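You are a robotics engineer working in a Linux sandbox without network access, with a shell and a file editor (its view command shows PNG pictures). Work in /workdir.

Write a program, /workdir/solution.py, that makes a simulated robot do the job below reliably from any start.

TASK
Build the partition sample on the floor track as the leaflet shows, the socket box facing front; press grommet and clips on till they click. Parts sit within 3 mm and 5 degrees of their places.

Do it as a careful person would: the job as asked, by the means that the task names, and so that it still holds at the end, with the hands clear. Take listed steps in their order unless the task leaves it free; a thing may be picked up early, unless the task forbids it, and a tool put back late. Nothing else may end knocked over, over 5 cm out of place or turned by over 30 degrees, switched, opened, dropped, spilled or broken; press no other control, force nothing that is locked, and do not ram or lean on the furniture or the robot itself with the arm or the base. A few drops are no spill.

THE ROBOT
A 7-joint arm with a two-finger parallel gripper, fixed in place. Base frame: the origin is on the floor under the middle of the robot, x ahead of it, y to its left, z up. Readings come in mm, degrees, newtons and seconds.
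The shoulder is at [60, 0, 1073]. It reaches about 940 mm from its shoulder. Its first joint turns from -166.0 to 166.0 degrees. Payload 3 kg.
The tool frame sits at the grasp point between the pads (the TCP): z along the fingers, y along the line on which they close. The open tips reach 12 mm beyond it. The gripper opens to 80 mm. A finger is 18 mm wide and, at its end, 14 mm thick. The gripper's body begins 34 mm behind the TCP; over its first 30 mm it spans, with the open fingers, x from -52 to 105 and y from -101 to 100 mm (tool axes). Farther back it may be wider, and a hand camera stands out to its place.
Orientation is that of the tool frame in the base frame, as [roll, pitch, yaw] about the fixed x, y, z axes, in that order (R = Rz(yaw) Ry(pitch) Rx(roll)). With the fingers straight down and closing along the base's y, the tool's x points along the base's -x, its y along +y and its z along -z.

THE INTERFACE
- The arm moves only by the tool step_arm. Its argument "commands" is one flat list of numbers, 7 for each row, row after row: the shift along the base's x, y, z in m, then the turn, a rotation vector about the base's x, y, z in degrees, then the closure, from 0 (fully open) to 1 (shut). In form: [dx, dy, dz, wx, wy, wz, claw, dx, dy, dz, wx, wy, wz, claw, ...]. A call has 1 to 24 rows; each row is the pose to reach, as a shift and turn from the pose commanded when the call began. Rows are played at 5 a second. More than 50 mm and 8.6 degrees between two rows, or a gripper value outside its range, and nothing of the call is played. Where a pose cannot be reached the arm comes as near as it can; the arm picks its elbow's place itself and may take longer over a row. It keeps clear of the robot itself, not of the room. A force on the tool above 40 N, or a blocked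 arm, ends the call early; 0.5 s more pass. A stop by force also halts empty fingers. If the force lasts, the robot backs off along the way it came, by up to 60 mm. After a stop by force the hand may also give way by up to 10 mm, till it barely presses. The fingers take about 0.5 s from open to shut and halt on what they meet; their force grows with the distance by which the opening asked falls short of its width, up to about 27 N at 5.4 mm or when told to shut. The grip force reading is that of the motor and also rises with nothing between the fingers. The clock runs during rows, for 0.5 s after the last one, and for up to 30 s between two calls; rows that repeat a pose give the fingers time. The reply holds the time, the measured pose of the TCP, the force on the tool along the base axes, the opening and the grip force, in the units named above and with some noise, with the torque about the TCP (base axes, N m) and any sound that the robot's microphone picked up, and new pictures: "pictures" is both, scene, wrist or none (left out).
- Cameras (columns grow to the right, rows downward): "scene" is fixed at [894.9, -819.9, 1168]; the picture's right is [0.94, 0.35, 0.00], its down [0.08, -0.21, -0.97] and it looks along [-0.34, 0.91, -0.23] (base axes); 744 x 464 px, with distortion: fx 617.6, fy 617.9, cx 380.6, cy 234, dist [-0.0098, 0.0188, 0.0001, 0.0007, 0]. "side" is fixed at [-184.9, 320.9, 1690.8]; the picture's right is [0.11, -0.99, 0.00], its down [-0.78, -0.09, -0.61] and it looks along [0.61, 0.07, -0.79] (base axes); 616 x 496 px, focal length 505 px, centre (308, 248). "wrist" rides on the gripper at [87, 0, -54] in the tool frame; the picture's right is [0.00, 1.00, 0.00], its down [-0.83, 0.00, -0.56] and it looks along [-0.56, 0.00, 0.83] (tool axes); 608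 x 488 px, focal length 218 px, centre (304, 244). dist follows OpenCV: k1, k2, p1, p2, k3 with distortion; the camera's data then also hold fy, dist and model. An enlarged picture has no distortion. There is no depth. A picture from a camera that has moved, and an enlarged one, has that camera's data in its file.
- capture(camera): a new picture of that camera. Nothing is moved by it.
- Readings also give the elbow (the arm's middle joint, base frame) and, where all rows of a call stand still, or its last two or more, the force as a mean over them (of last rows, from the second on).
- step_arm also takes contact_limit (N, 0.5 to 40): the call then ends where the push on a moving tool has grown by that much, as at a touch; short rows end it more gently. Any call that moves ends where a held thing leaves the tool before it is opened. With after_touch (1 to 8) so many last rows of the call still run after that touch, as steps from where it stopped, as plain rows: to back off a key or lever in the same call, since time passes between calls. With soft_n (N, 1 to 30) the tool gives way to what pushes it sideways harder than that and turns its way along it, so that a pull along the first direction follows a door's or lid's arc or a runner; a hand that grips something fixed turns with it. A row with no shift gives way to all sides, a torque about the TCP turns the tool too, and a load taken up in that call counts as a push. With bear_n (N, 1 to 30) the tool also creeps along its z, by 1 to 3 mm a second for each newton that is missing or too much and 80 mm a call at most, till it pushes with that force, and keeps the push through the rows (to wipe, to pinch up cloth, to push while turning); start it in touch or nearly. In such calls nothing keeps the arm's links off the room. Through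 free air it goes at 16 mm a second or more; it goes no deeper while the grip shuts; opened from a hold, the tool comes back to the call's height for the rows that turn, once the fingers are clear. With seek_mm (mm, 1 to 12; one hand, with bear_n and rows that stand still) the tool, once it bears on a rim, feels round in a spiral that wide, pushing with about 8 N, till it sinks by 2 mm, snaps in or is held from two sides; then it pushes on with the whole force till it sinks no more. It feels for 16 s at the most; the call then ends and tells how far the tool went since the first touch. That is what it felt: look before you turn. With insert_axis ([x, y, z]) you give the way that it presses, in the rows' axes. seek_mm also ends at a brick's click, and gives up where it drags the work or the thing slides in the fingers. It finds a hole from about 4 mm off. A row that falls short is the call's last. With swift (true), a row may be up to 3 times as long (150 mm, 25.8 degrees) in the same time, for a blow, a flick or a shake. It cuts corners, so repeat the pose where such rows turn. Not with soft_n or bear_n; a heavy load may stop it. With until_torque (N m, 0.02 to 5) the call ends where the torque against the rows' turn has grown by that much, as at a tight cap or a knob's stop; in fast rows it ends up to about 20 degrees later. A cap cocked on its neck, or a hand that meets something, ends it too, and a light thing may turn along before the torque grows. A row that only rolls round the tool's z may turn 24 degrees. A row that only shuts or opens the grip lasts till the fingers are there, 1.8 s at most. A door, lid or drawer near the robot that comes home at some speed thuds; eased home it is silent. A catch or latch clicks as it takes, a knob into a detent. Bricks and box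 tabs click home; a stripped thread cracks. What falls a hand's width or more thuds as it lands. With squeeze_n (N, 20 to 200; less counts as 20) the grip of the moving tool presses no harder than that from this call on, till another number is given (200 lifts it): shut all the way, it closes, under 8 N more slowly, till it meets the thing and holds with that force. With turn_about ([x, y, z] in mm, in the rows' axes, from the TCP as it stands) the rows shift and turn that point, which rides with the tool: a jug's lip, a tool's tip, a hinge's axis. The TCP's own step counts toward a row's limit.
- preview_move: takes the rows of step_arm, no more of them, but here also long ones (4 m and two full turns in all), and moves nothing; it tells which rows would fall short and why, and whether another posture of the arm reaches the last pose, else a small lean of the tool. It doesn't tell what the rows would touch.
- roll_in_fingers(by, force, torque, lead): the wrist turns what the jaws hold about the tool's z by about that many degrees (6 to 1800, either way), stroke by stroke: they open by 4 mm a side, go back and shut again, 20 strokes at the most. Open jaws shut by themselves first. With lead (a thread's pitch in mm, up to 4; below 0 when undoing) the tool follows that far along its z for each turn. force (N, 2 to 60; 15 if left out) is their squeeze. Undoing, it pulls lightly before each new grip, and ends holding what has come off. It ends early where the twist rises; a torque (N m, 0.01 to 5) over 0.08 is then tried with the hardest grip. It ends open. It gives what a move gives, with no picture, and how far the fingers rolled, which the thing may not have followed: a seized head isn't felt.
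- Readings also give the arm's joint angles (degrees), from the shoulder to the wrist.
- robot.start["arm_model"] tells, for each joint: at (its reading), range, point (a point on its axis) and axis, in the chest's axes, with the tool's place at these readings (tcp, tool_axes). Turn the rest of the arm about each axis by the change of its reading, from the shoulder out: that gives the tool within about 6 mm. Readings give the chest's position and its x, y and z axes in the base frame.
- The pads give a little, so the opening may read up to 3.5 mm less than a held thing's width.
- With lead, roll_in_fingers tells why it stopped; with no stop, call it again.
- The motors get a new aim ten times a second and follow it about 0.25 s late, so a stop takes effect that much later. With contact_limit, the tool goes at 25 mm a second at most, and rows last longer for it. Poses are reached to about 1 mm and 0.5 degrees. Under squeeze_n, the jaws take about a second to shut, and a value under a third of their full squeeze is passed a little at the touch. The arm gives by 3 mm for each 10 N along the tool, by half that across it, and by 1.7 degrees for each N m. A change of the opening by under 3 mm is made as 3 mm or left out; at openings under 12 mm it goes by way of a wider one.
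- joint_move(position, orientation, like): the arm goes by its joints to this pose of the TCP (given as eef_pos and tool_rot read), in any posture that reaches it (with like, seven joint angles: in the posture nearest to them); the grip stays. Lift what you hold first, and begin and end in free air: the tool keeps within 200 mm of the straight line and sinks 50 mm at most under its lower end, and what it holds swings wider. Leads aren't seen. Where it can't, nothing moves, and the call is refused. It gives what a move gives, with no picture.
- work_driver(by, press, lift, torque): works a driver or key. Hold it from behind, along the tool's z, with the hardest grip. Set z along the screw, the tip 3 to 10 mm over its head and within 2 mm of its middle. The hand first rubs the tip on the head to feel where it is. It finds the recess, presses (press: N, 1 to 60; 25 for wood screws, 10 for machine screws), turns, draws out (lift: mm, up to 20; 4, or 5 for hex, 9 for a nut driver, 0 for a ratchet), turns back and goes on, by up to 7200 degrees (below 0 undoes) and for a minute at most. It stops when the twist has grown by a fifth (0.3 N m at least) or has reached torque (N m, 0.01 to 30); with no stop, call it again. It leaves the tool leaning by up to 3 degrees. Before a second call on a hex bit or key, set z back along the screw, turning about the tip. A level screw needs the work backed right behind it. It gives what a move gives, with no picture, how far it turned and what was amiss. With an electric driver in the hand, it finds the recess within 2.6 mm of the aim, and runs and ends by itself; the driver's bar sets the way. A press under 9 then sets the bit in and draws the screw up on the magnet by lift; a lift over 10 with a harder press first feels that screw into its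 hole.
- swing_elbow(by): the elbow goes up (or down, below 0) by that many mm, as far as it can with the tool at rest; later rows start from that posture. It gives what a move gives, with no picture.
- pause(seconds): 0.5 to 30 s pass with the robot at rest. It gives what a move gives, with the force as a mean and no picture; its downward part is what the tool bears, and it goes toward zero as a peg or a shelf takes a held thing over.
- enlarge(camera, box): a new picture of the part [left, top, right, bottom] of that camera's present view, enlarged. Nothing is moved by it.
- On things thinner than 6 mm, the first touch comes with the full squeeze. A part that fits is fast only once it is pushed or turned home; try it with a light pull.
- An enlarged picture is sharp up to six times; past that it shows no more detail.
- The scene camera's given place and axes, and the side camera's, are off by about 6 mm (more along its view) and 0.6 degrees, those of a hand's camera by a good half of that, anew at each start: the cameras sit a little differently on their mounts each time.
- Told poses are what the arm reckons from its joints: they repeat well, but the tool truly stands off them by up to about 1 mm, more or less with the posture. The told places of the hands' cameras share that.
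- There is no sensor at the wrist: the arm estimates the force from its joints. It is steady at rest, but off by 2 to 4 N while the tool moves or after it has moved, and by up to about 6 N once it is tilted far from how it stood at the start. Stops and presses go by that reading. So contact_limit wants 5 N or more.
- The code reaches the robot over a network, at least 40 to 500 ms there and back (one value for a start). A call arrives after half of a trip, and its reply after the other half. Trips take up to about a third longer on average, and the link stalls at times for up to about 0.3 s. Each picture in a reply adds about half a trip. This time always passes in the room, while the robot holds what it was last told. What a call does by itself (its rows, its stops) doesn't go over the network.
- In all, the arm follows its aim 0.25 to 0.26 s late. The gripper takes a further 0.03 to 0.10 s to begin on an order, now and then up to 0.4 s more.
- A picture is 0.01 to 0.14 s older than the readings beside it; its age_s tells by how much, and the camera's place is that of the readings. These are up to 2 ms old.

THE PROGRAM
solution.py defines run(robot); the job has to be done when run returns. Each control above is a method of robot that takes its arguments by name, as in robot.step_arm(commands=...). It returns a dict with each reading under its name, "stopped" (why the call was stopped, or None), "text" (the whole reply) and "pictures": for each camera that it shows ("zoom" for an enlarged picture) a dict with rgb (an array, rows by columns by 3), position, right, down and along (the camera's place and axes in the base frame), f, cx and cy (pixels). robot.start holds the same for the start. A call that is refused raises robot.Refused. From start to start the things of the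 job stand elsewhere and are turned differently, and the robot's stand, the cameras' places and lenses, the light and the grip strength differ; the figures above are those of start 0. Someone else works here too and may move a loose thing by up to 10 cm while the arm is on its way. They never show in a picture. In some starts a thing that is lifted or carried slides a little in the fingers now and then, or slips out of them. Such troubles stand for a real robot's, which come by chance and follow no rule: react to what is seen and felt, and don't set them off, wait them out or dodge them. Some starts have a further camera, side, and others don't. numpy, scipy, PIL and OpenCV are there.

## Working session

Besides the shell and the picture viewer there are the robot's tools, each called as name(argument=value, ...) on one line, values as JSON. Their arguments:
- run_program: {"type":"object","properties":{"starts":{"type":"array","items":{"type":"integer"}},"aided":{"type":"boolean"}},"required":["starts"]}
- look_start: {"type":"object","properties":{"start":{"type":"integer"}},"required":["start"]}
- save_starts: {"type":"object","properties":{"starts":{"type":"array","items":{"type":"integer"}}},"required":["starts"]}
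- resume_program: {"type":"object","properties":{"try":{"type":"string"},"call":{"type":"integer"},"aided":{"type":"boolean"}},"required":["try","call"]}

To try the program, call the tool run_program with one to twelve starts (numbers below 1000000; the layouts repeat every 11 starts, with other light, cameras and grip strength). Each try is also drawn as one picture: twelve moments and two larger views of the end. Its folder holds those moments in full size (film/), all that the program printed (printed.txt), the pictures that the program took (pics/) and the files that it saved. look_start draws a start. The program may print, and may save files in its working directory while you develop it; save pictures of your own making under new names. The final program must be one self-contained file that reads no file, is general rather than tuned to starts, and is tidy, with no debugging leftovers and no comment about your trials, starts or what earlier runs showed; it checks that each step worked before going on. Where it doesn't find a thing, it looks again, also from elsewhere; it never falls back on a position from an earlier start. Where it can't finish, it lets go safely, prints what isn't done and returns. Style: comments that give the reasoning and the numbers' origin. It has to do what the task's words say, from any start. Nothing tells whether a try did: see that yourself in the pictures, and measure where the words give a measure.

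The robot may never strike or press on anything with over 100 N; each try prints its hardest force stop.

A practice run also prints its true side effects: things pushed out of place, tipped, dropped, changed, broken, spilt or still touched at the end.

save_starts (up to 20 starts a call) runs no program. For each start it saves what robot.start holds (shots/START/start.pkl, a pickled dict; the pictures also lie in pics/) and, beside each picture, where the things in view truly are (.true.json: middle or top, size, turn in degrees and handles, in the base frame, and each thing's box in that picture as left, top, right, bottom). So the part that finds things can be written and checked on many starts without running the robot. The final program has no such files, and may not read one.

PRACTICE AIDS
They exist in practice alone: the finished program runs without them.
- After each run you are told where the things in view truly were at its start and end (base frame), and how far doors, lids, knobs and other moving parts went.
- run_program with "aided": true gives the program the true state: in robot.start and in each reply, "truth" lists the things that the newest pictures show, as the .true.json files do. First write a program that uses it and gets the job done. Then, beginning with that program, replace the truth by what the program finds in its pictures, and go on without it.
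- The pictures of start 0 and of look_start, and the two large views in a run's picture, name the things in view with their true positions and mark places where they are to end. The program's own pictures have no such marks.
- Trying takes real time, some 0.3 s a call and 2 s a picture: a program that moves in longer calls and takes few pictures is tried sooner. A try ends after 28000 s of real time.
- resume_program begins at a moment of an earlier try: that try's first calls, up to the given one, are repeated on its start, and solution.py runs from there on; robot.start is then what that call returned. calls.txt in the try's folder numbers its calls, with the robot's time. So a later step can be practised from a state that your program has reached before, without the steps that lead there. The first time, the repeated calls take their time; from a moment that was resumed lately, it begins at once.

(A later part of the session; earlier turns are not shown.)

```bash
cd /workdir && cat src/g_survey.py src/e_find.py
```

```text
# ---------------------------------------------------------------------------
# Looking over the bench, at first and whenever something isn't where it was.
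# ---------------------------------------------------------------------------

FIELD = 660.0, 350.0     # how far along and across the floor track parts are looked for: the whole bench
# How the kit comes laid out, the plainest parts first. Any other way of lying is tried after these.
LAID_OUT = {GREEN: shift(z=SHELF), PINK: shift(z=SHELF), HEAD: np.eye(4), WOOL: np.eye(4), BOX: np.eye(4),
            CONDUIT: shift(z=SHELF), STUD: np.eye(4), CLIP: CLIP.resting(turn('y', 90)), GROMMET: np.eye(4)}


def outline(*things, margin=8.0):
    """Points that a picture of these things has to take in."""
    return np.vstack([apply(t.pose, block(*zip(t.shape.low - margin, t.shape.high + margin))) for t in things])


class Surveyor(Mover):

    def __init__(self, robot):
        super().__init__(robot)
        self.base = self.home = None     # the floor track, and its pose as first measured
        self.built = {}                  # the parts that are in, by the name of their place
        self.lost = []                   # the kinds of the parts that are missing, and where they were last
        self.trodden = np.zeros((0, 3))  # points at which things have stood on the bench

    def loose(self):
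        return [part for part in self.parts if part is not self.held and part not in self.built.values()]

    def look(self, target, points, sides):
        """Pictures of these points. Each side is a turn from the way that the arm reaches, a lean and a distance."""
        outward = heading(target - self.chain.shoulder)
        return [self.arm.photo(points) for turned, lean, distance in sides
                if self.turn_to(target, outward + turned, lean, distance)]

    def far_side(self):
        """Across the floor track, away from the robot."""
        floor = self.floor()
        return floor[:3, 1] * np.sign(floor[:3, 1] @ (floor[:3, 3] - self.chain.shoulder))

    def sweep_bench(self, turned=0.0):
        """Pictures in a zigzag along the bench, so that each spot is seen from several places."""
        views, floor, back = [], self.floor(), self.far_side()
        for k, along in enumerate(np.linspace(-430, 430, 6)):
            target = apply(floor, (along, 0, PLATE)) + 60 * (-1) ** k * back
            if self.turn_to(target, heading(back) + turned * (-1) ** k, (20, 0)[k % 2], 440):
                views.append(self.arm.photo(apply(floor, block((along - 200, along + 200), both(240), (0, 120)))))
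        return views

    def floor(self):
        return self.base.pose @ shift(z=-PLATE)

    def find_track(self):
        """The fixed camera is aimed at the work, so the search begins on its axis."""
        scene = camera_of(self.arm.robot.start['pictures']['scene'])
        aim = scene[:3, 3] + scene[:3, 2] * (BENCH + 110 - scene[2, 3]) / scene[2, 2] - self.chain.shoulder
        for swing, reach in [(0, np.clip(np.hypot(*aim[:2]), 400, 700))] + [(a, 520) for a in (25, -25, 60, -60, 100, -100)]:
            spot = shift(*self.chain.shoulder[:2], BENCH) @ turn('z', heading(aim) + swing) @ shift(reach)
            views = self.look(spot[:3, 3], None, [(0, 0, 480)])
            for base in hunt(BASE, [shift(z=PLATE)], views, [], spot, (450, 450)):
                if worth(base, views, []) > 0.55:
                    return base, views
        raise Trouble('the floor track was not found')

    def find_leaflet(self, views):
        """It is the tallest thing on the bench, so the hand stays high till it is found. Its plain outline
        is easily matched by chance; the real one scores 0.8. The search begins behind the floor track."""
        for along, across in ((0, 300), (-400, 300), (400, 300), (-550, 0), (550, 0)):
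            target = apply(self.floor(), (along, 0, 140)) + across * self.far_side()
            views += self.look(target, None, [(30, -20, 480), (-30, -20, 480)])
            for sheet in hunt(LEAFLET, [np.eye(4)], views, self.fixtures, self.floor(), (FIELD[0], FIELD[1] + 100), 3):
                if worth(sheet, views, self.fixtures) > 0.68:
                    self.fixtures.append(sheet)
                    self.tallest = SHELF + GREEN.shape.high[2]
                    return

    def survey(self):
        """Finds the floor track, the leaflet and all the parts, and calibrates the hand camera; returns its views."""
        arm = self.arm
        arm.opening = 0.0                # shut fingers hide the least
        self.base, views = self.find_track()
        self.fixtures.append(self.base)
        views += self.sweep_bench()
        arm.mount.tint = np.median(np.vstack([view.image[::8, ::8].reshape(-1, 3) for view in views]), axis=0)
        calibrate(self.base, views, [], arm.mount)
        self.find_leaflet(views)
        # Views from all round, near and far, tell the camera's shift from its turn.
        views += self.look(self.base.pose[:3, 3], outline(self.base), [
            (0, -20, 330), (-90, 35, 260), (-90, -20, 420), (90, -20, 330), (90, 35, 420), (0, 30, 260)])
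        calibrate(self.base, views, self.fixtures, arm.mount)
        turn_to_front(self.base, views, self.fixtures)
        self.home, self.bench = self.base.pose, self.floor()[2, 3]
        trace('calibrated', self.home[:3, 3], heading(self.home[:3, 0]), six(twist(arm.mount.six)), agreement(self.base, views))  # DEV
        for sheet in self.things([self.base]):
            seat(sheet, views, self.fixtures, 12)
        for kind, rest in LAID_OUT.items():
            wanted = sum(place.kind is kind for place in PLACES)
            missing = wanted - self.gather(kind, wanted, [rest], views, self.floor(), FIELD)
            self.lost += [(kind, None)] * missing
        self.trodden = np.vstack([apply(thing.pose, thing.shape.corners) for thing in self.things()
                                  if thing.shape not in (GREEN.shape, PINK.shape)])
        return views

    def gather(self, kind, wanted, rests, views, floor, half):
        """Takes up to wanted parts that the views show into the list of known things; returns how many."""
        count = 0
        for part in hunt(kind, rests, views, self.things(), floor, half, wanted):
            if count < wanted and self.inspect(part, views):
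                count += 1
                self.parts.append(part)
                if lowest([part]) > self.bench + SHELF / 2:
                    self.note_support(part, views)
                trace('found', kind.name, part.middle, heading(part.pose[:3, 0]), part.pose[2, :3])  # DEV
        return count

    def inspect(self, part, views):
        """Looks closer, from side after side, till it is clear that a part is there and which way round."""
        others, close = self.things(), []
        for turned in (0, 70, -70, 140, None):
            lead = turn_right_way(part, views + close, others) if part.kind is not PINK else np.inf
            score = worth(part, close or views, others)
            trace('inspect', part.kind.name, '%.2f lead %.1f' % (score, lead), [v.number for v in close])  # DEV
            if score > SURE and lead > 2 or turned is None or len(close) > 1 and lead > 2:
                return score > DOUBTFUL + 0.05
            close += self.look(part.middle, outline(part, margin=20), [(turned, -5, 270)])
            seat(part, views + close, others)

    def note_support(self, part, views):
        """A board stands in the rack, the conduit in its holder; the hand has to keep off these too."""
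        if part.kind is CONDUIT:
            spot = shift(*part.middle[:2], self.bench)
            self.fixtures += hunt(HOLDER, [np.eye(4)], views, self.fixtures, spot, (6, 6))[:1]
        elif part.kind in BOARDS:
            self.fixtures.append(Thing(RACK, part.pose))
        if part.kind is PINK and part.pose[:3, 0] @ self.home[:3, 0] < 0:
            part.pose = part.pose @ HALF_Z       # it looks the same both ways; leave it as it stands

    def forget(self, part):
        """The part no longer counts as built in."""
        self.built = {name: other for name, other in self.built.items() if other is not part}

    def lose(self, part):
        self.lost.append((part.kind, apply(self.arm.pose, part.middle) if part.held else part.middle))
        self.parts.remove(part)
        self.forget(part)
        if part is self.held:
            self.held = None

    def review(self, views):
        """Checks that the loose parts in these views still stand where they did; False if one doesn't."""
        others, still = self.things(), True
        for part in self.loose():
            seen = agreement(part, views, others, 1.0)
            if seen.count > max(40, 0.5 * seen.offered, 0.2 * len(part.shape.marks)) and seen.share < DOUBTFUL:
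                seat(part, views, others, 6)
                trace('review', part.kind.name, seen, worth(part, views, others), [v.number for v in views])  # DEV
                if worth(part, views, others) < DOUBTFUL + 0.05:
                    self.lose(part)
                    still = False
        return still

    def find_lost(self):
        """Looks for each missing part near where it was, and then over the whole bench."""
        while self.lost:
            kind, last = self.lost[0]
            rests = [kind.resting(rest) for rest in kind.rests] + [LAID_OUT[kind]] * (kind in (GREEN, PINK, CONDUIT))
            views, found = [], False
            if last is not None:
                spot = shift(*last[:2], self.bench)
                views = self.look(spot[:3, 3], apply(spot, drum(200, (0, 130))), [(0, 20, 400), (60, -5, 400), (-60, -5, 400)])
                self.review(views)
                found = self.gather(kind, 1, rests, views, spot, (220, 220))
            if not found:
                views += self.sweep_bench(50)
                self.review(views)
                found = self.gather(kind, 1, rests, views, self.floor(), FIELD)
            if not found:
                raise Trouble('the %s was not found' % kind.name)
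            self.lost.pop(0)


# ---------------------------------------------------------------------------
# Finding a part without knowing where it is. The pictures are laid flat at the
# height of its top edges, where they agree only on what really is that high.
# ---------------------------------------------------------------------------

DIRECTIONS = 12


def streak(angle):
    """A filter for edges that run this way: a slope across them, a mean along them."""
    y, x = np.mgrid[-4:5, -4:5]
    along, across = x * np.cos(angle) + y * np.sin(angle), y * np.cos(angle) - x * np.sin(angle)
    kernel = across * np.exp(-0.5 * (across / 0.8) ** 2 - 0.5 * (along / 2) ** 2)
    return (kernel / (kernel * across).sum()).astype(np.float32)


STREAKS = [streak(np.pi * k / DIRECTIONS) for k in range(DIRECTIONS)]


def edge_maps(views, things, grid, cell):
    """For each direction, how clearly (0 to 255) the views show an edge at each point of a level grid."""
    total = np.zeros((DIRECTIONS,) + grid.shape[:2], np.float32)
    count = np.full(grid.shape[:2], 0.4, np.float32)        # so that what only one view shows counts less
    for view in views:
        coarse = grid[::4, ::4]
        seen = view.shows(coarse.reshape(-1, 3), things).reshape(coarse.shape[:2])
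        seen = seen.repeat(4, 0).repeat(4, 1)[:len(grid), :grid.shape[1]]
        if seen.sum() < 100:
            continue
        part = ndimage.find_objects(seen.astype(int))[0]
        pixels, depth = view.project(grid[part])
        blur = 0.4 * cell * view.f / np.median(depth[seen[part]])
        flat = read(cv2.GaussianBlur(view.image, (0, 0), max(blur, 0.3)), pixels)
        slopes = [cv2.filter2D(flat, -1, kernel) for kernel in STREAKS]
        slopes = np.sqrt([np.einsum('ijk,ijk->ij', s, s) for s in slopes])
        slopes = np.maximum(0, slopes - np.roll(slopes, DIRECTIONS // 2, 0) - 0.008)
        for k, slope in enumerate(slopes):
            total[k][part] += cv2.dilate(slope / (slope + 0.04), np.ones((3, 3))) * seen[part]
        count[part] += seen[part]
    return (255 * total / count).astype(np.uint8)


def stencil(shape, rest):
    """The level edges of a shape at rest that show from above: points, and their directions (radians)."""
    eye = apply(inv(rest), (0, 0, 3000))
    local, along, _ = shape.edges(eye)
    points, along = apply(rest, local), along @ rest[:3, :3].T
    keep = (shape.cut(eye, local, -0.12) >= 1) & (np.abs(along[:, 2]) < 0.2)
    points, along = points[keep], along[keep]
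    points[:, 2] = 3 * np.round((points[:, 2] - points[:, 2].max()) / 3) + points[:, 2].max()
    heights, counts = np.unique(points[:, 2], return_counts=True)
    keep = np.flatnonzero(np.isin(points[:, 2], heights[counts > 0.3 * counts.max()]))
    keep = keep[np.linspace(0, len(keep) - 1, min(len(keep), 56)).astype(int)]
    return points[keep], np.arctan2(along[keep, 1], along[keep, 0])


def scan(shape, rest, views, things, floor, half, most):
    """The poses at which a shape best matches the views. It rests on the level pose floor,
    within half (x, y) of its origin, turned any way."""
    points, angles = stencil(shape, rest)
    radius = np.linalg.norm(points[:, :2], axis=1).max()
    cell = np.clip(radius / 55, 1.6, 4)
    rim = int(radius / cell) + 2
    nx, ny = (int(h / cell) for h in half)
    xs, ys = np.meshgrid(np.arange(-nx - rim, nx + rim + 1) * cell, np.arange(-ny - rim, ny + rim + 1) * cell)
    maps = {z: edge_maps(views, things, apply(floor, np.dstack([xs, ys, z + 0 * xs])), cell) for z in set(points[:, 2])}
    best = np.zeros((2 * ny + 1, 2 * nx + 1), np.uint16)
    best_yaw = np.zeros(best.shape)
    for yaw in np.linspace(0, 360, max(48, int(np.pi * radius / cell)), endpoint=False):
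        cells = np.round(apply(turn('z', yaw), points)[:, :2] / cell).astype(int) + rim
        ways = np.round((angles + np.radians(yaw)) * DIRECTIONS / np.pi).astype(int) % DIRECTIONS
        score = np.zeros_like(best)
        for (x, y), way, z in zip(cells, ways, points[:, 2]):
            score += maps[z][way, y:y + 2 * ny + 1, x:x + 2 * nx + 1]
        best_yaw[score > best] = yaw
        np.maximum(best, score, out=best)
    peaks = np.argwhere((best == ndimage.maximum_filter(best, 7)) & (best > 10 * len(points)))
    peaks = peaks[np.argsort(-best[tuple(peaks.T)].astype(int))[:most]]
    return [floor @ shift((x - nx) * cell, (y - ny) * cell) @ turn('z', best_yaw[y, x]) @ rest for y, x in peaks]


def colours(points, views, things):
    """The colours, in the terms of Kind, that the views show at these points."""
    found = [np.zeros((0, 3))]
    for view in views:
        seen = points[view.shows(points, things)]
        if len(seen):
            found.append(read(view.image, view.project(seen)[0][None])[0] - view.mount.tint)
    return np.vstack(found) @ np.array([[1, 0, 0], [-1, -1, 1], [0, 1, 0]])


def likeness(part, views, others):
    """The share of a part's outline that is filled with its own colour."""
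    if part.kind.colour is None:
        return 1.0
    inner = np.vstack([share * solid + (1 - share) * solid.mean(0) for solid in part.shape.solids for share in (0.4, 0.8)])
    seen = colours(apply(part.pose, inner), views, [o for o in others if o is not part])
    # Shade changes the brightness much, and a strong colour more than a pale one.
    hue = 0.07 + 0.22 * np.hypot(*part.kind.colour[:2])
    return float(np.exp(-0.5 * (((seen - part.kind.colour) / (hue, hue, 0.45)) ** 2).sum(1)).sum() / (len(seen) + 1))


def worth(part, views, others, slack=0.7):
    """How well the views bear a part out. Where it is nearly hidden, chance can match what is left."""
    share, count, offered = agreement(part, views, others, slack)
    return share * min(1, count / (0.3 * offered + 15)) * min(1, 0.4 + 2 * likeness(part, views, others))


# Chance matches score under the first figure, a part that is there mostly over the second.
DOUBTFUL, SURE = 0.42, 0.6


def level_axes(thing):
    """The room's axes at a thing's middle, in its own frame."""
    return inv(thing.pose) @ shift(*thing.middle)


def seat(part, views, others, reach=4.0):
    """Fits a part that stands on something level, within reach (mm) of where it is thought to be."""
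    steps = np.linspace(-reach, reach, 9)
    moves = np.array([shift(x, y) @ turn('z', np.degrees(arc / part.shape.radius))
                      for x, y, arc in block(steps, steps, steps)])
    search(part, level_axes(part), moves, views, others, 2 * reach, reach / 5)
    fit([(part, level_axes(part), (2, 2, 0.3, 0.02, 0.02, 2))], views, others, (1.2, 0.8, 0.4))


def locate(part, views, others):
    """Fits a part that may sit on something, askew or too high; False if the views don't bear it out."""
    others = [other for other in others if other is not part]
    tips = np.degrees(np.linspace(-14, 14, 15) / max(part.shape.radius, 40))     # its ends by 14 mm either way
    moves = np.array([shift(z=lift) @ turn('xy', (a, b)) for lift, a, b in block(range(0, 25, 2), tips, tips)])
    options = [Thing(part.shape, shift(z=lift) @ part.pose) for lift in (0, 0, 0, 5, 10, 20)]
    search(options[0], np.eye(4), moves, views, others, 30, 1.5)
    for k, option in enumerate(options):
        fit([(option, level_axes(option), (3, 3, 3, 3, 3, 3))], views, others, (6, 4)[:2 * (k > 1)] + (2, 1, 0.5, 0.25))
    shares = [agreement(option, views, others, 0.7).share - 0.002 * apart(part.pose, option.pose)[0] for option in options]
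    part.pose = options[np.argmax(shares)].pose
    return max(shares) > DOUBTFUL + 0.05


def turn_right_way(part, views, others):
    """Most parts look nearly the same turned end for end. Picks the way that fits, and says
    by how much it is better: 2 and more is clear."""
    axes = level_axes(part)
    ways = [part.pose, moved(part.pose, axes, HALF_Z)]
    if any(apart(ways[0] @ twin, ways[1])[1] < 5 for twin in part.kind.twins):
        return np.inf
    if part.kind is BOX and part.pose[2, 2] > 0.9:
        # Only the brass lugs in its open face tell; they are yellow where its back is blue.
        lugs = [colours(apply(way, block(both(30.5), [-23.5], (37, 40, 43))), views, others + [part]) for way in ways]
        votes = [np.clip((0.3 - seen[:, 1]) / 0.2, -1, 1).sum() for seen in lugs]
        lead = (votes[0] - votes[1]) / 4
    else:
        scores = [agreement(Thing(part.shape, way), views, [o for o in others if o is not part], 0.7) for way in ways]
        lead = (scores[0].share - scores[1].share) * np.sqrt(scores[0].count)
    part.pose = ways[int(lead < 0)]
    return abs(lead)


def has_room(part, things):
    """False for a part that would cut through a known thing, or share its edges with one of its kind."""
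    alike = [Thing(t.shape.core, t.pose) for t in things if t.shape is part.shape]
    return clearance([part], things, -4) >= -4 and clearance([Thing(part.shape.hull, part.pose)], alike, 0) >= 0


def hunt(kind, rests, views, things, floor, half, wanted=1):
    """Parts of a kind that the views seem to show clear of the known things, the surest first."""
    hopes = []
    for rest in rests:
        parts = (Part(kind, pose) for pose in scan(kind.shape, rest, views, things, floor, half, 300))
        parts = (part for part in parts if likeness(part, views, things) > 0.08 and has_room(part, things))
        hopes += [(worth(part, views, things, 1.5), part) for part in itertools.islice(parts, 20 + 10 * wanted)]
    hopes = [part for _, part in sorted(hopes, key=lambda hope: -hope[0])[:2 + 3 * wanted]]
    for part in hopes:
        seat(part, views, things, max(5, part.shape.radius / 16))
        turn_right_way(part, views, things)
        seat(part, views, things)
    found = []
    for score, part in sorted([(worth(part, views, things), part) for part in hopes], key=lambda hope: -hope[0]):
        if has_room(part, things + found):
            trace('hunt', kind.name, '%.2f' % score, part.middle, 'like %.2f' % likeness(part, views, things))  # DEV
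            if score > DOUBTFUL:
                found.append(part)
    return found


NUDGES = np.array([shift(*way) for way in block(np.arange(-12, 13, 1.5), np.arange(-12, 13, 1.5), range(-12, 13, 4))])


def calibrate(base, views, others, mount, height=None):
    """Fits the camera's seat, and the floor track with it; height is the plate's, if it has been felt.
    The track has many parallel edges, so each view is first matched by itself; then they are drawn together."""
    views = [view for view in views if agreement(base, [view], others).count > 200]
    base.pose = shift(z=(height or base.pose[2, 3]) - base.pose[2, 3]) @ base.pose
    job = base, np.eye(4), (8, 8, 0.02 if height else 8, 0.005, 0.005, 3)
    for _ in range(2):
        for view in views:
            alone = Thing(base.shape, base.pose)
            search(alone, np.eye(4), NUDGES, [view], others, 16, 1.2)
            view.nudge = view.nudge + base.pose[:3, 3] - alone.pose[:3, 3]
        fit([job], views, others, (1.5, 1), mount, 4)
        fit([job], views, others, (1, 0.7), mount, 1)
        for view in views:
            view.nudge = np.zeros(3)
        fit([job], views, others, (3, 2, 1, 0.5, 0.25), mount, 0.4)


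def turn_to_front(base, views, others):
    """The plate is the same at both sides but for the word FRONT, which makes its patch uneven."""
    word = block(np.arange(-26, 26, 1.3), (-64, -61.5, -59), [0.2])
    ways = [base.pose, base.pose @ HALF_Z]
    patches = [[colours(apply(way, word), [view], others + [base])[:, 2] for view in views] for way in ways]
    uneven = [np.median([patch.std() for patch in side if len(patch) > 80] or [0.08]) for side in patches]
    trace('front', uneven)  # DEV
    base.pose = ways[int(np.argmax(uneven))]
```

```bash
cd /workdir && cat src/d_view.py; cat dev.py t3.py log.sh sub.py build.sh
```

```text
# ---------------------------------------------------------------------------
# Seeing: a shape's edges are laid over the pictures and moved till they match.
# ---------------------------------------------------------------------------


def camera_of(picture):
    pose = shift(*picture['position'])
    axes = np.array([picture[k] for k in ('right', 'down', 'along')]).T
    pose[:3, :3] = Rotation.from_matrix(axes).as_matrix()
    return pose


class Mount:
    """How the hand camera truly sits against its told pose: a shift and a rotation vector."""

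    def __init__(self):
        self.six = np.zeros(6)
        self.spread = np.r_[[4.0] * 3, [np.radians(0.4)] * 3]     # from the data sheet
        self.tint = np.zeros(3)         # the bench's colour in its pictures


class View:
    """One picture by the hand camera, with the tool's pose and the opening at that time."""

    def __init__(self, picture, mount, tool, width):
        self.rgb = np.ascontiguousarray(picture['rgb'])
        self.f, self.centre = picture['f'], np.array([picture['cx'], picture['cy']])
        self.told = camera_of(picture)
        self.mount, self.tool, self.width = mount, tool, width
        self.nudge = np.zeros(3)        # how far the arm truly stood off its reckoning
        self.hand = hand_at(tool, width)[:2]

    def image(self):
        """The logarithm makes an edge in shadow count like one in the light."""
        return np.log(self.rgb.astype(np.float32) + 25)

    def grain(self):
        """The picture's noise, as the typical slope left after smoothing."""
        slope = np.diff(cv2.GaussianBlur(self.image, (0, 0), 1.2), axis=1)
        return float(np.median(np.linalg.norm(slope, axis=2)))

    @property
    def camera(self):
        return shift(*self.nudge) @ self.told @ twist(self.mount.six)

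    def project(self, points):
        """Pixel places (0, 0 is the middle of the first pixel) and depths."""
        local = apply(inv(self.camera), points)
        depth = local[..., 2]
        return self.centre - 0.5 + self.f * local[..., :2] / np.maximum(depth, 1e-3)[..., None], depth

    def inside(self, pixels, margin=2):
        rows, columns = self.rgb.shape[:2]
        return ((pixels >= margin) & (pixels <= (columns - 1 - margin, rows - 1 - margin))).all(-1)

    def shows(self, points, things):
        """Which of these points are in the picture and hidden neither by things nor by the hand."""
        pixels, depth = self.project(points)
        seen = (depth > 20) & self.inside(pixels, 4)
        seen[seen] = ~self.hidden(points[seen], things, -0.3)
        seen[seen] = ~self.hidden(points[seen], self.hand, 1.5)
        return seen

    def hidden(self, points, things, grow):
        """Which points have one of these things between them and the camera."""
        eye = self.camera[:3, 3]
        out = np.zeros(len(points), bool)
        rays = unit(points - eye)
        for thing in things if len(points) else ():
            pose = thing.pose_in(self)
            to = apply(pose, thing.shape.middle) - eye
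            near = (np.linalg.norm(np.cross(rays, to), axis=1) < thing.shape.radius + abs(grow)) & ~out
            if near.any():
                back = inv(pose)
                out[near] = thing.shape.cut(apply(back, eye), apply(back, points[near]), grow) < 1
        return out


def read(image, pixels):
    """The picture's values at these places (rows by columns by 2), interpolated."""
    pixels = pixels.astype(np.float32)
    return cv2.remap(image, pixels[..., 0], pixels[..., 1], cv2.INTER_LINEAR, borderMode=cv2.BORDER_REPLICATE)


class Trace:
    """The picture's edges that lie within reach (mm) of a thing's own edges, looked for across them."""

    def __init__(self, thing, view, others, reach):
        self.thing, self.view = thing, view
        pose = thing.pose_in(view)
        local, along, line = thing.shape.edges(apply(inv(pose), view.camera[:3, 3]))
        points = apply(pose, local)
        pixels, depth = view.project(points)
        tangent = view.project(apply(pose, local + along))[0] - pixels
        scale = view.f / np.maximum(depth, 1)
        # An edge that points at the camera has no direction in the picture.
        keep = np.linalg.norm(tangent, axis=1) > 0.2 * scale
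        keep[keep] = view.shows(points[keep], [])
        keep[keep] = ~view.hidden(points[keep], [thing], -0.12)
        self.offered = int(keep.sum())
        keep[keep] = ~view.hidden(points[keep], [o for o in others if o is not thing], -0.3)
        self.local, self.line, self.pixels, self.scale = local[keep], line[keep], pixels[keep], scale[keep]
        self.count = int(keep.sum())
        if not self.count:
            return
        tangent = unit(tangent[keep])
        self.normal = tangent[:, ::-1] * (-1, 1)
        half = int(np.clip(reach * np.median(self.scale), 2, 80)) + 3
        across = np.arange(-half, half + 1.0)
        profile = np.mean([read(view.image, (self.pixels + step * tangent)[:, None]
                                + across[:, None] * self.normal[:, None]) for step in range(-3, 4)], axis=0)
        # The logarithm tells an edge's strength, but would put its place too far on the dark side.
        strength, slope = (np.linalg.norm(ndimage.gaussian_filter1d(values, 0.9, axis=1, order=1), axis=2)
                           for values in (profile, np.exp(profile)))
        left, mid, right = slope[:, :-2], slope[:, 1:-1], slope[:, 2:]
        floor = max(0.008, 2.2 * view.grain)
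        strength = strength[:, 1:-1] * ((mid > left) & (mid >= right) & (strength[:, 1:-1] > floor))
        place = across[1:-1] + 0.5 * (left - right) / np.minimum(left - 2 * mid + right, -1e-9)
        best = np.argsort(-strength, axis=1)[:, :4 + half // 8]
        strength = np.take_along_axis(strength, best, 1)
        self.offsets = np.take_along_axis(place, best, 1)
        self.trust = strength ** 2 / (strength ** 2 + (2 * floor) ** 2)

    def match(self, slack):
        """For each point: the miss (mm) to the likeliest edge, its weight, and the point in the camera's frame."""
        view = self.view
        seen = apply(inv(view.camera) @ self.thing.pose_in(view), self.local)
        pixels = view.centre - 0.5 + view.f * seen[:, :2] / seen[:, 2:]
        misses = (self.offsets - ((pixels - self.pixels) * self.normal).sum(1)[:, None]) / self.scale[:, None]
        slack = np.maximum(slack, 0.8 / self.scale)[:, None]
        weights = self.trust * np.exp(-0.5 * np.minimum((misses / slack) ** 2, 60))
        best = weights.argmax(1)[:, None]
        return np.take_along_axis(misses, best, 1)[:, 0], np.take_along_axis(weights, best, 1)[:, 0], seen

    def slopes(self, seen):
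        """How a shift of each point, in the camera's frame, moves it across its edge."""
        return np.c_[self.normal, -(self.normal * seen[:, :2]).sum(1) / seen[:, 2]]


Agreement = collections.namedtuple('Agreement', 'share count offered')


def agreement(thing, views, others=(), slack=0.5):
    """The share of a thing's visible edges that the pictures bear out, how many points
    were judged, and how many would have been without the others in the way."""
    traces = [Trace(thing, view, others, 2 * slack) for view in views]
    count = sum(t.count for t in traces)
    share = float(sum(t.match(slack)[1].sum() for t in traces if t.count)) / max(count, 1)
    return Agreement(share, count, sum(t.offered for t in traces))


def search(thing, axes, moves, views, others=(), reach=15.0, slack=0.8):
    """Tries many moves of a thing at once (poses in axes) and makes the best, or among equals the shortest."""
    score = -0.002 * np.linalg.norm(moves[:, :3, 3], axis=1)
    for view in views:
        trace = Trace(thing, view, others, reach)
        some = np.arange(0, trace.count, 1 + trace.count // 150)
        if not trace.count:
            continue
        poses = inv(view.camera) @ thing.pose_in(view) @ axes @ moves @ inv(axes)
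        seen = trace.local[some] @ poses[:, :3, :3].transpose(0, 2, 1) + poses[:, None, :3, 3]
        pixels = view.centre - 0.5 + view.f * seen[..., :2] / np.maximum(seen[..., 2:], 1)
        across = ((pixels - trace.pixels[some]) * trace.normal[some]).sum(-1)
        misses = (trace.offsets[some] - across[..., None]) / trace.scale[some, None] / slack
        score += (trace.trust[some] / (1 + misses ** 2)).max(-1).mean(-1)
    thing.pose = moved(thing.pose, axes, moves[np.argmax(score)])


def fit(jobs, views, others=(), slacks=(2.0, 1.0, 0.5, 0.25), mount=None, wobble=0.0):
    """Moves things till their edges lie on those in the pictures.

    jobs: (thing, frame, spread): the thing may shift along and turn about the axes of frame
    (given in the thing's own), by about spread (three mm, three degrees).
    With mount, the camera's seat is fitted too; wobble (mm) lets each view stand off its told place."""
    spread = [np.r_[s[:3], np.radians(s[3:])] for _, _, s in jobs]
    spread = np.concatenate(spread + [mount.spread if mount else np.zeros(6), np.full(3 * len(views), wobble)])
    stiffness = 1 / np.maximum(spread, 1e-7) ** 2
    state = np.zeros(len(spread))
    seat = 6 * len(jobs)
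    if mount:
        state[seat:seat + 6] = mount.six
    if wobble:
        state[seat + 6:] = np.concatenate([v.nudge for v in views])
    for slack in slacks:
        traces = [(j, k, Trace(job[0], v, others, 2.5 * slack))
                  for j, job in enumerate(jobs) for k, v in enumerate(views)]
        for _ in range(4):
            if wobble:       # a view that stands far off was matched wrongly and must not drag the others
                stiffness[seat + 6:] = 1 / (wobble ** 2 + np.repeat([v.nudge @ v.nudge / 3 for v in views], 3))
            normal, pull = np.diag(stiffness), -stiffness * state
            for j, k, trace in traces:
                if not trace.count:
                    continue
                thing, axes, _ = jobs[j]
                miss, weight, seen = trace.match(slack)
                slope = trace.slopes(seen)
                camera = trace.view.camera
                own = slope @ (inv(camera) @ thing.pose_in(trace.view) @ axes)[:3, :3]
                rows = np.c_[own, np.cross(apply(inv(axes), trace.local), own),
                             -slope, -np.cross(seen, slope), -(slope @ camera[:3, :3].T) * (not thing.held)]
                index = np.r_[6 * j + np.arange(6), seat + np.arange(6), seat + 6 + 3 * k + np.arange(3)]
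                # Neighbouring points share their errors: about 15 mm of edge make one measurement.
                weight = weight * thing.shape.spacing / 15 / np.maximum(0.5 * slack, 0.4 / trace.scale) ** 2
                normal[np.ix_(index, index)] += rows.T @ (rows * weight[:, None])
                pull[index] += rows.T @ (weight * miss)
            step = np.linalg.solve(normal, pull)
            state += step
            for j, (thing, axes, _) in enumerate(jobs):
                thing.pose = moved(thing.pose, axes, twist(step[6 * j:6 * j + 6]))
            if mount:
                mount.six = state[seat:seat + 6].copy()
            for k, view in enumerate(views if wobble else ()):
                view.nudge = state[seat + 6 + 3 * k:][:3].copy()


import glob,pickle,sys,time
for f in sorted(glob.glob('/workdir/src/*.py')): exec(compile(open(f).read(),f,'exec'))
from mont import mont
TRACE='/dev/stdout'
np.set_printoptions(precision=2,suppress=True,linewidth=170)
def overlay(view,things,others=(),slack=0.4,k=1,crop=False):
    im=cv2.resize(view.rgb,None,fx=k,fy=k,interpolation=cv2.INTER_CUBIC)
    for th in things:
        t=Trace(th,view,others,1.0)
        if not t.count: continue
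        m,w,_=t.match(slack)
        for p,ww in zip(t.pixels,w):
            c=tuple(int(x) for x in ((p+.5)*k-.5)*16)
            cv2.circle(im,c,14,(0,255,0) if ww>.3 else (255,0,0),-1,cv2.LINE_AA,4)
    return im
def oldviews(S,mount):
    out=[]
    for s in S:
        T=np.eye(4);T[:3,:3]=s['R'];T[:3,3]=s['p']
        out.append(View(s['pic'],mount,T,80))
    return out
def section(views,pose,axis,rng,a,b,k=12,step=2.0):
    """votes for edges parallel to axis, over the cross-section a x b"""
    oth=[i for i in range(3) if i!=axis]
    A,Bv=np.meshgrid(np.arange(a[0],a[1],1/k),np.arange(b[1],b[0],-1/k))
    tot=np.zeros(A.shape);cnt=np.zeros(A.shape)
    for v in views:
        g=cv2.GaussianBlur(v.image,(0,0),.7)
        acc=np.zeros(A.shape+(3,));n=np.zeros(A.shape)
        for t in np.arange(rng[0],rng[1],step):
            L=np.zeros(A.shape+(3,));L[...,axis]=t;L[...,oth[0]]=A;L[...,oth[1]]=Bv
            px,_=v.project(apply(pose,L)); L[...,axis]+=1
            tg=unit(v.project(apply(pose,L))[0]-px); nr=tg[...,::-1]*(-1,1)
            ok=v.inside(px)
            acc+=(read(g,px+.5*nr)-read(g,px-.5*nr))*ok[...,None]; n+=ok
        e=np.linalg.norm(acc,axis=2)/np.maximum(n,1)
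        e=e/(e+.04)
        tot+=e*(n>2);cnt+=(n>2)
    im=tot/np.maximum(cnt,1); im=(np.clip(im/im.max(),0,1)**2*255).astype(np.uint8)
    im=cv2.cvtColor(im,cv2.COLOR_GRAY2RGB)
    st=5 if k>=8 else 10
    for x in range(int(np.ceil(a[0]/st))*st,int(a[1]),st):
        px=int((x-a[0])*k); im[::6,px]=(255,0,0); cv2.putText(im,str(x),(px-10,10),0,.35,(255,255,0))
    for y in range(int(np.floor(b[0]/st)+1)*st,int(b[1]),st):
        py=int((b[1]-y)*k); im[py,::6]=(255,0,0); cv2.putText(im,str(y),(0,py),0,.35,(255,255,0))
    return im
def edge_offsets(thing,views,others=(),slack=.6):
    """per-edge offsets (thing frame) and ring radius changes"""
    tr=[t for t in (Trace(thing,v,others,2.5*slack) for v in views) if t.count]
    M=thing.shape.marks
    for ln in np.unique(M[:,6]):
        mk=M[M[:,6]==ln]; ring=np.ptp(mk[:,3])>.5; c=mk[:,:3].mean(0)
        J=[];r=[];w=[]
        for t in tr:
            m,ww,seen=t.match(slack); s=t.line==ln
            own=(t.slopes(seen)@(inv(t.view.camera)@thing.pose_in(t.view))[:3,:3])[s]
            J.append(np.c_[own,(own*unit(t.local[s]-c)).sum(1)*ring]);r.append(m[s]);w.append(ww[s])
        J=np.vstack(J);r=np.concatenate(r);w=np.concatenate(w)
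        if not len(w): print(int(ln),'unseen',c); continue
        ww=w
        for _ in range(6):
            x=np.linalg.solve(J.T@(J*ww[:,None])+.05*np.eye(4),J.T@(ww*r)); e=r-J@x; ww=np.sqrt(w)/(1+(e/.15)**2)
        print(int(ln),'ring' if ring else 'line',c,('r=%.2f'%np.linalg.norm(mk[0,:3]-c)) if ring else 'xyz'[np.abs(mk[0,3:6]).argmax()],'->',c+x[:3],('r=%.2f'%(np.linalg.norm(mk[0,:3]-c)+x[3])) if ring else '','n',len(w),'w %.2f'%w.mean(),'mad %.2f'%np.median(np.abs(e[w>.1])) if (w>.1).any() else '')
def loadviews(d,mount=None):
    out=[]
    with open(glob.glob(f'/workdir/runs/{d}/views.pkl' if 'start' in d else f'/workdir/runs/{d}*/views.pkl')[0],'rb') as f:
        while True:
            try: pic,tool,width,six,truth=pickle.load(f)
            except EOFError: break
            pic['rgb']=cv2.imdecode(pic['rgb'],1)
            m=mount
            if m is None and six is not None: m=Mount(); m.six=six
            v=View(pic,m,tool,width); v.truth=truth; v.number=len(out)+1; out.append(v)
    return out
import json
class FakeRobot:
    def __init__(s,n): s.start=pickle.load(open(f'/workdir/shots/{n}/start.pkl','rb'))
def shot_truth(n):
    tr={}
    for f in glob.glob(f'/workdir/shots/{n}/pics/*.true.json'):
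        for t in json.load(open(f))['things']: tr[(t['name'],tuple(t['centre']))]=t
    return list(tr.values())
def survey_of(n):
    pose,s,tr=pickle.load(open('/workdir/cal10.pkl','rb'))[n]; mount=Mount(); mount.six=s
    return loadviews(f'010_start{n}',mount),Part(BASE,pose),truth_parts(tr),tr
def crop(view,points,size=300):
    px=view.project(points)[0]; c=(px.min(0)+px.max(0))/2; r=np.ptp(px,axis=0).max()/2
    k=size/2/r; M=np.array([[k,0,size/2-k*c[0]],[0,k,size/2-k*c[1]]])
    return cv2.warpAffine(view.rgb,M,(size,size),flags=cv2.INTER_CUBIC)
def ortho(view,pose,a,b,k=4):
    """picture of the plane z=0 of pose"""
    A,Bv=np.meshgrid(np.arange(a[0],a[1],1/k),np.arange(b[1],b[0],-1/k))
    px=view.project(apply(pose,np.dstack([A,Bv,0*A])))[0]
    im=np.ascontiguousarray(read(view.rgb,px)); st=10 if k>=4 else 20 if k>=2 else 50
    for x in range(int(np.ceil(a[0]/st))*st,int(a[1]),st):
        p=int((x-a[0])*k); im[::8,p]=(255,0,0); cv2.putText(im,str(x),(p-10,10),0,.35,(255,255,0))
    for y in range(int(np.floor(b[0]/st)+1)*st,int(b[1]),st):
        p=int((b[1]-y)*k); im[p,::8]=(255,0,0); cv2.putText(im,str(y),(0,p),0,.35,(255,255,0))
    return im
from dev import *
LEAF={0:(679,575,-41),1:(225,876,0),2:(792,-535,-148),3:(665,716,-44),4:(768,723,-44),7:(814,65,-86),8:(608,734,-38),9:(571,683,-61),10:(639,713,-34),5:(733,549,-32),6:(670,638,-42)}
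def describe(part,plan):
    a=part.pose@plan.grasp; b=plan.goal@plan.grasp
    return 'cost %.1f w %.0f d %.0f at %s tilt %.0f/%.0f camz %.2f r %.0f'%(plan.cost,plan.width,plan.depth,plan.grasp[:3,3].round(1),np.degrees(np.arccos(-a[2,2]*.999999)),np.degrees(np.arccos(-b[2,2]*.999999)),a[2,0],np.hypot(a[0,3]-60,a[1,3]))
def world(n,cls=None):
    m=(cls or Planner)(FakeRobot(n)); m.bench=739.5; m.tallest=142
    m.parts=truth_parts(shot_truth(n))
    g=[p for p in m.parts if p.kind is GREEN][0]
    B=g.pose@shift(325,-8,10); m.base=Part(BASE,B); m.home=B
    c=[p for p in m.parts if p.kind is CONDUIT][0]; L=LEAF[n%11]
    m.fixtures=[m.base,Part(LEAFLET,shift(*L[:2],740)@turn('z',L[2])),Part(HOLDER,c.pose@shift(z=-8))]+[Thing(RACK,p.pose) for p in m.parts if p.kind in (GREEN,PINK)]
    m.trodden=np.vstack([apply(t.pose,t.shape.corners) for t in m.things() if t.shape not in (GREEN.shape,PINK.shape)])
    return m,B
if __name__=='__main__':
  for n in map(int,sys.argv[1:]):
    m,B=world(n); T=time.time()
    print('=== start',n,len(m.parts),'base r %.0f'%np.hypot(B[0,3]-60,B[1,3]))
    loose=list(m.parts)
    G=lambda place:[B@shift(z=place.loose)@place.pose@tw for tw in place.kind.twins]
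    for k,place in enumerate(PLACES):
        t=time.time()
        goals=G(place)
        cands=[p for p in loose if p.kind is place.kind]
        for it in range(4):
            plans=[(m.plan(p,m.things([p]),goals,place.entry),p) for p in cands]
            plans=[x for x in plans if x[0]]
            if plans:
                plan,p=min(plans,key=lambda x:x[0].cost)
                if plan.cost>5.5 or time.time()-t>10: print('%-12s'%place.name,describe(p,plan),'%.1fs'%(time.time()-t))
                break
            p=cands[0]
            d=m.detour(p,m.things([p]),goals,place.entry,3)
            if not d: print(place.name,'NO WAY',np.hypot(p.pose[0,3]-60,p.pose[1,3]),'%.1fs'%(time.time()-t)); break
            print('   detour',place.name,describe(p,d[0]),apply(inv(B),d[1][:3,3]).round(),'%.1fs'%(time.time()-t)); p.pose=d[1]
        p.pose=B@place.pose; loose.remove(p)
    print('   total %.0fs'%(time.time()-T))
#!/bin/bash
cat runs/$1*/trace.txt | grep -v "^travel\|^reply {'stopped': None" | sed 's/np.float64(\([0-9.]\{3,4\}\)[0-9]*)/\1/g; s/: the force on the tool changed by as much.*as far along as the tool got//; s/Agreement(share=\(0.[0-9][0-9]\)[0-9]*, count=\([0-9]*\), offered=\([0-9]*\))/A(\1 \2\/\3)/g; s/  */ /g' | cut -c1-${2:-170}
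def sub(p,a,b):
    p='/workdir/src/'+p; s=open(p).read(); assert s.count(a)==1,(p,s.count(a),a); open(p,'w').write(s.replace(a,b))
def span(p,a,b,new):
    p='/workdir/src/'+p; s=open(p).read(); i=s.index(a); j=s.index(b,i) if b else len(s); open(p,'w').write(s[:i]+new+s[j:])
#!/bin/bash
# build.sh [extra file]: concatenates the sources into solution.py
cd /workdir; cat src/*.py $1 > solution.py; python3 -c "import ast;ast.parse(open('solution.py').read())"
```

```bash
cd /workdir && ./log.sh 014_start31 200 | grep -v "^hunt\|^base\|^inspect" | tail -50; echo; ./log.sh 014_start30 200 | grep -v "^hunt\|^base\|^inspect" | grep -n -B6 -A6 "TROUBLE" | head -80
```

```text
reply {'out of reach, approached as far as the arm can': 'row 1'}
MEASURED green board [ 0.09 -0.6 -0.09] 0.08783311037415666 A(0.88 602/739) [80, 81, 82]
offset green board [ 0.09 -0.6 -0.09] 0.08783311037415666
===== pink board
plan pink board cost 2.9 12.5 9.5 [ 0. -0. 136.5]
confirm pink board [ 0.32 0.07 0.51 -0.02 -0.23 0.15] A(0.97 124/124) 0.45 83
confirm pink board [-0.32 -0.13 0.3 0.01 0.27 0.01] A(0.98 116/116) 0.47 84
grip pink board 12.5 12.2 41.8 [-0.2 -2.3 0.3] off [ 0.23 -0.22 -0.32 0.26 0.12 -0.16]
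hold pink board [ 0.04 0.53 -0.22 0.07 -0.2 0.13] 0.98 64 85 12.2
hold pink board [ 0.01 -0.17 0.63 -0.02 -0.08 -0.07] 0.97 62 87 12.2
down pink board aim [0. 0.] height 12.7 None [-0.6 -2.6 -2.3] [ 0.09 -0.02 0.3 ] 12.2 1
hold pink board [-0.03 -0.23 -0.1 -0.03 0.24 0.01] 0.97 64 88 12.2
heights 12.678623232190631 13.002127807954764 13.32563238371889
 pink board [-0.67 0.15 -0.06 -0.16 0.19 0.02] A(0.83 124/124)
MEASURED pink board [-0.31 1.53 -0.88] 0.4136508422005948 A(0.90 390/623) [89, 90, 91]
offset pink board [-0.31 1.53 -0.88] 0.4136508422005948
===== left clip
detour clip cost 2.5 11.0 16.0 [ -8.45 -20.59 25.5 ]
confirm clip [ 0.15 0.08 -0.07 -0.05 0.05 -0.36] A(0.93 171/171) 0.75 92
confirm clip [-0.01 0.21 -1.32 -1.13 -0.1 0.5 ] A(0.11 160/160) 0.05 93
TROUBLE the clip is not where it was None
found clip [506.87 348.56 751.61] -15.040097541990017 [-1. -0. -0.]
===== left clip
detour clip cost 16.4 4.2 9.5 [-17.38 42.5 10.57]
TROUBLE the clip is out of reach None
===== left clip
detour clip cost 24.4 4.2 9.5 [-17.38 42.5 10.57]
TROUBLE the clip is out of reach None
===== left clip
detour clip cost 32.0 4.2 9.5 [-18.02 42.5 10.96]
TROUBLE the clip is out of reach None
===== left clip
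detour clip cost 39.9 4.2 9.5 [-17.38 42.5 10.57]
TROUBLE the clip is out of reach None
===== left clip
detour clip cost 47.5 4.2 9.5 [-18.02 42.5 10.96]
TROUBLE the clip is out of reach None
===== left clip
detour clip cost 55.4 4.2 9.5 [-17.38 42.5 10.57]
TROUBLE the clip is out of reach None
===== left clip
detour clip cost 63.1 4.2 9.5 [-18.02 42.5 10.96]
TROUBLE the clip is out of reach None
===== left clip
detour clip cost 70.9 4.2 9.5 [-17.38 42.5 10.57]
TROUBLE the clip is out of reach None
===== left clip
detour clip cost 78.6 4.2 9.5 [-18.02 42.5 10.96]
TROUBLE the clip is out of reach None
cpu 183.441718326

207-===== right clip
208-detour clip cost 15.5 4.2 9.5 [-17.38 -42.5 10.57]
209-confirm clip [ 0.6 0.28 0.15 -0.13 0.2 -0.2 ] A(0.84 136/136) 0.91 109
210-confirm clip [-0.45 0.04 -0.17 -0.48 0.35 0.03] A(0.96 232/232) 0.66 110
211-grip clip 4.2 3.1 30.9 [0. 2.6 1.9] off [ 0.25 0.2 -0.52 0.32 0.08 0.25]
212-hold clip [-0.21 -0.58 0.44 -0.16 0.14 0.06] 0.96 204 111 3.1
213:TROUBLE there is no way to a pose None
214-hold clip [-0.49 -0.48 0.04 -0.21 0.27 0.09] 0.93 198 112 3.1
215-hold clip [-0.06 0.2 0.07 -0.17 -0.29 0.13] 0.95 198 113 3.1
216-set down [ 0.06 -0.39 0.33 -0.05 -0.13 0.06] None [0.7 0.5 0.9]
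217-lies [ 0.13 -0.39 0.88 -0.24 -0. -0. ]
218-confirm clip [ 0.04 0.04 -0.14 0.14 0.11 0.12] A(0.92 232/232) 0.92 115
219-===== right clip
220-detour clip cost 15.6 4.2 9.5 [-17.38 -42.5 10.57]
221-confirm clip [ 0.38 -0.13 0.35 0.11 0.17 -0.16] A(0.94 92/92) 0.96 116
222-confirm clip [-0.5 0.06 -0.41 -0.15 -0.35 0.12] A(0.95 232/232) 0.63 117
223-grip clip 4.2 3.1 31.3 [0.9 1.8 0.1] off [ 0.58 0.09 -0.35 0.43 0.02 0.23]
224-hold clip [-0.13 -0.97 -0.1 -0.26 0.17 0.11] 0.96 204 118 3.1
225:TROUBLE there is no way to a pose None
226-hold clip [ 0.09 0.13 -0.1 -0.27 0.28 0.04] 0.94 204 119 3.1
227-hold clip [-0.3 -0.01 0.06 0.05 -0.33 0.09] 0.96 197 120 3.1
228-set down [-0.23 -0.31 -0.24 -0.26 -0.22 -0.03] None [0.7 2.1 1.8]
229-lies [ 0.29 -0.35 0.08 -0.02 0. -0. ]
230-confirm clip [-0.05 0.02 -0.12 0.05 0.3 -0.01] A(0.88 232/232) 0.86 122
231-===== right clip
```

```bash
cd /workdir && cat runs/014_start29/printed.txt | head -40; ./log.sh 014_start29 200 | grep -v "^hunt\|^base\|^inspect" | grep -n -B4 -A3 "met something" | head -70; head -5 runs/014_start29/calls.txt | cut -c1-300
```

```text
middle stud: the hand met something on its way to the stud
right stud: the fingers met something at the stud
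right stud: the fingers met something at the stud
right stud: the fingers met something at the stud
right stud: the fingers met something at the stud
grommet: the grommet is not where it was
grommet: the arm was stopped on its way
grommet: there was no way to take the grommet
grommet: there was no way to take the grommet
grommet: there was no way to take the grommet
grommet: there was no way to take the grommet
grommet: there was no way to take the grommet
grommet: there was no way to take the grommet
grommet: there was no way to take the grommet
grommet: there was no way to take the grommet
not done: grommet
not done: conduit
not done: green board
not done: pink board
not done: left clip
not done: right clip
36-===== middle stud
37-plan middle stud cost 5.0 48 22.0 [ 14.79 -0. 120.19]
38-confirm stud [ 0.8 -0.5 -1.02 0.01 -0.04 0.8 ] A(0.79 420/420) 0.82 23
39-reply {'stopped': "stopped in row 9"}
40:TROUBLE the hand met something on its way to the stud stopped in row 9
41-===== middle stud
42-plan middle stud cost 5.0 48 16.0 [-12.88 0. 125.99]
43-reply {'out of reach, approached as far as the arm can': 'row 1'}
--
57-plan right stud cost 14.2 48 16.0 [ 15.11 0. 126.23]
58-confirm stud [-0.3 -0.07 -0.42 0.02 0.1 0.85] A(0.79 420/420) 0.82 31
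59-confirm stud [-0.2 0.61 -0.32 -0.01 0.14 -2.24] A(0.87 418/418) 0.90 32
60-reply {'stopped': "stopped in row 4"}
61:TROUBLE the fingers met something at the stud None
62-===== right stud
63-plan right stud cost 20.8 48 16.0 [ 15.11 0. 126.23]
64-confirm stud [ 0.15 -0.27 -0.27 0.07 0.1 1.73] A(0.80 421/421) 0.82 33
65-confirm stud [-0.03 0.2 0.19 -0.12 -0.12 -1.7 ] A(0.87 418/418) 0.90 34
66-reply {'stopped': "stopped in row 9"}
67:TROUBLE the fingers met something at the stud None
68-===== right stud
69-plan right stud cost 28.9 48 16.0 [ 15.11 0. 126.23]
70-confirm stud [-0.39 -0.09 -0.42 0.11 0.15 1.42] A(0.80 421/421) 0.82 35
71-confirm stud [ 0.13 0.24 -0.19 -0.09 0.15 -1.36] A(0.85 418/418) 0.89 36
72-reply {'stopped': "stopped in row 11"}
73:TROUBLE the fingers met something at the stud None
74-===== right stud
75-plan right stud cost 36.9 48 16.0 [ 15.11 0. 126.23]
76-confirm stud [-0.1 -0.21 -0.48 0.1 0.08 1.49] A(0.80 421/421) 0.82 37
77-confirm stud [ 0.14 -0.05 0.47 -0.08 -0.05 -1.25] A(0.85 419/419) 0.89 38
78-reply {'stopped': "stopped in row 11"}
79:TROUBLE the fingers met something at the stud None
80-===== right stud
81-plan right stud cost 45.7 48 16.0 [ 13.02 0. 126.6 ]
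82-confirm stud [-0.05 -0.03 -0.55 0.05 0.07 1.21] A(0.80 421/421) 0.82 39
1 4.4 s step_arm
2 5.5 s pause
3 5.7 s enlarge
4 10.8 s step_arm
5 12.0 s pause
```

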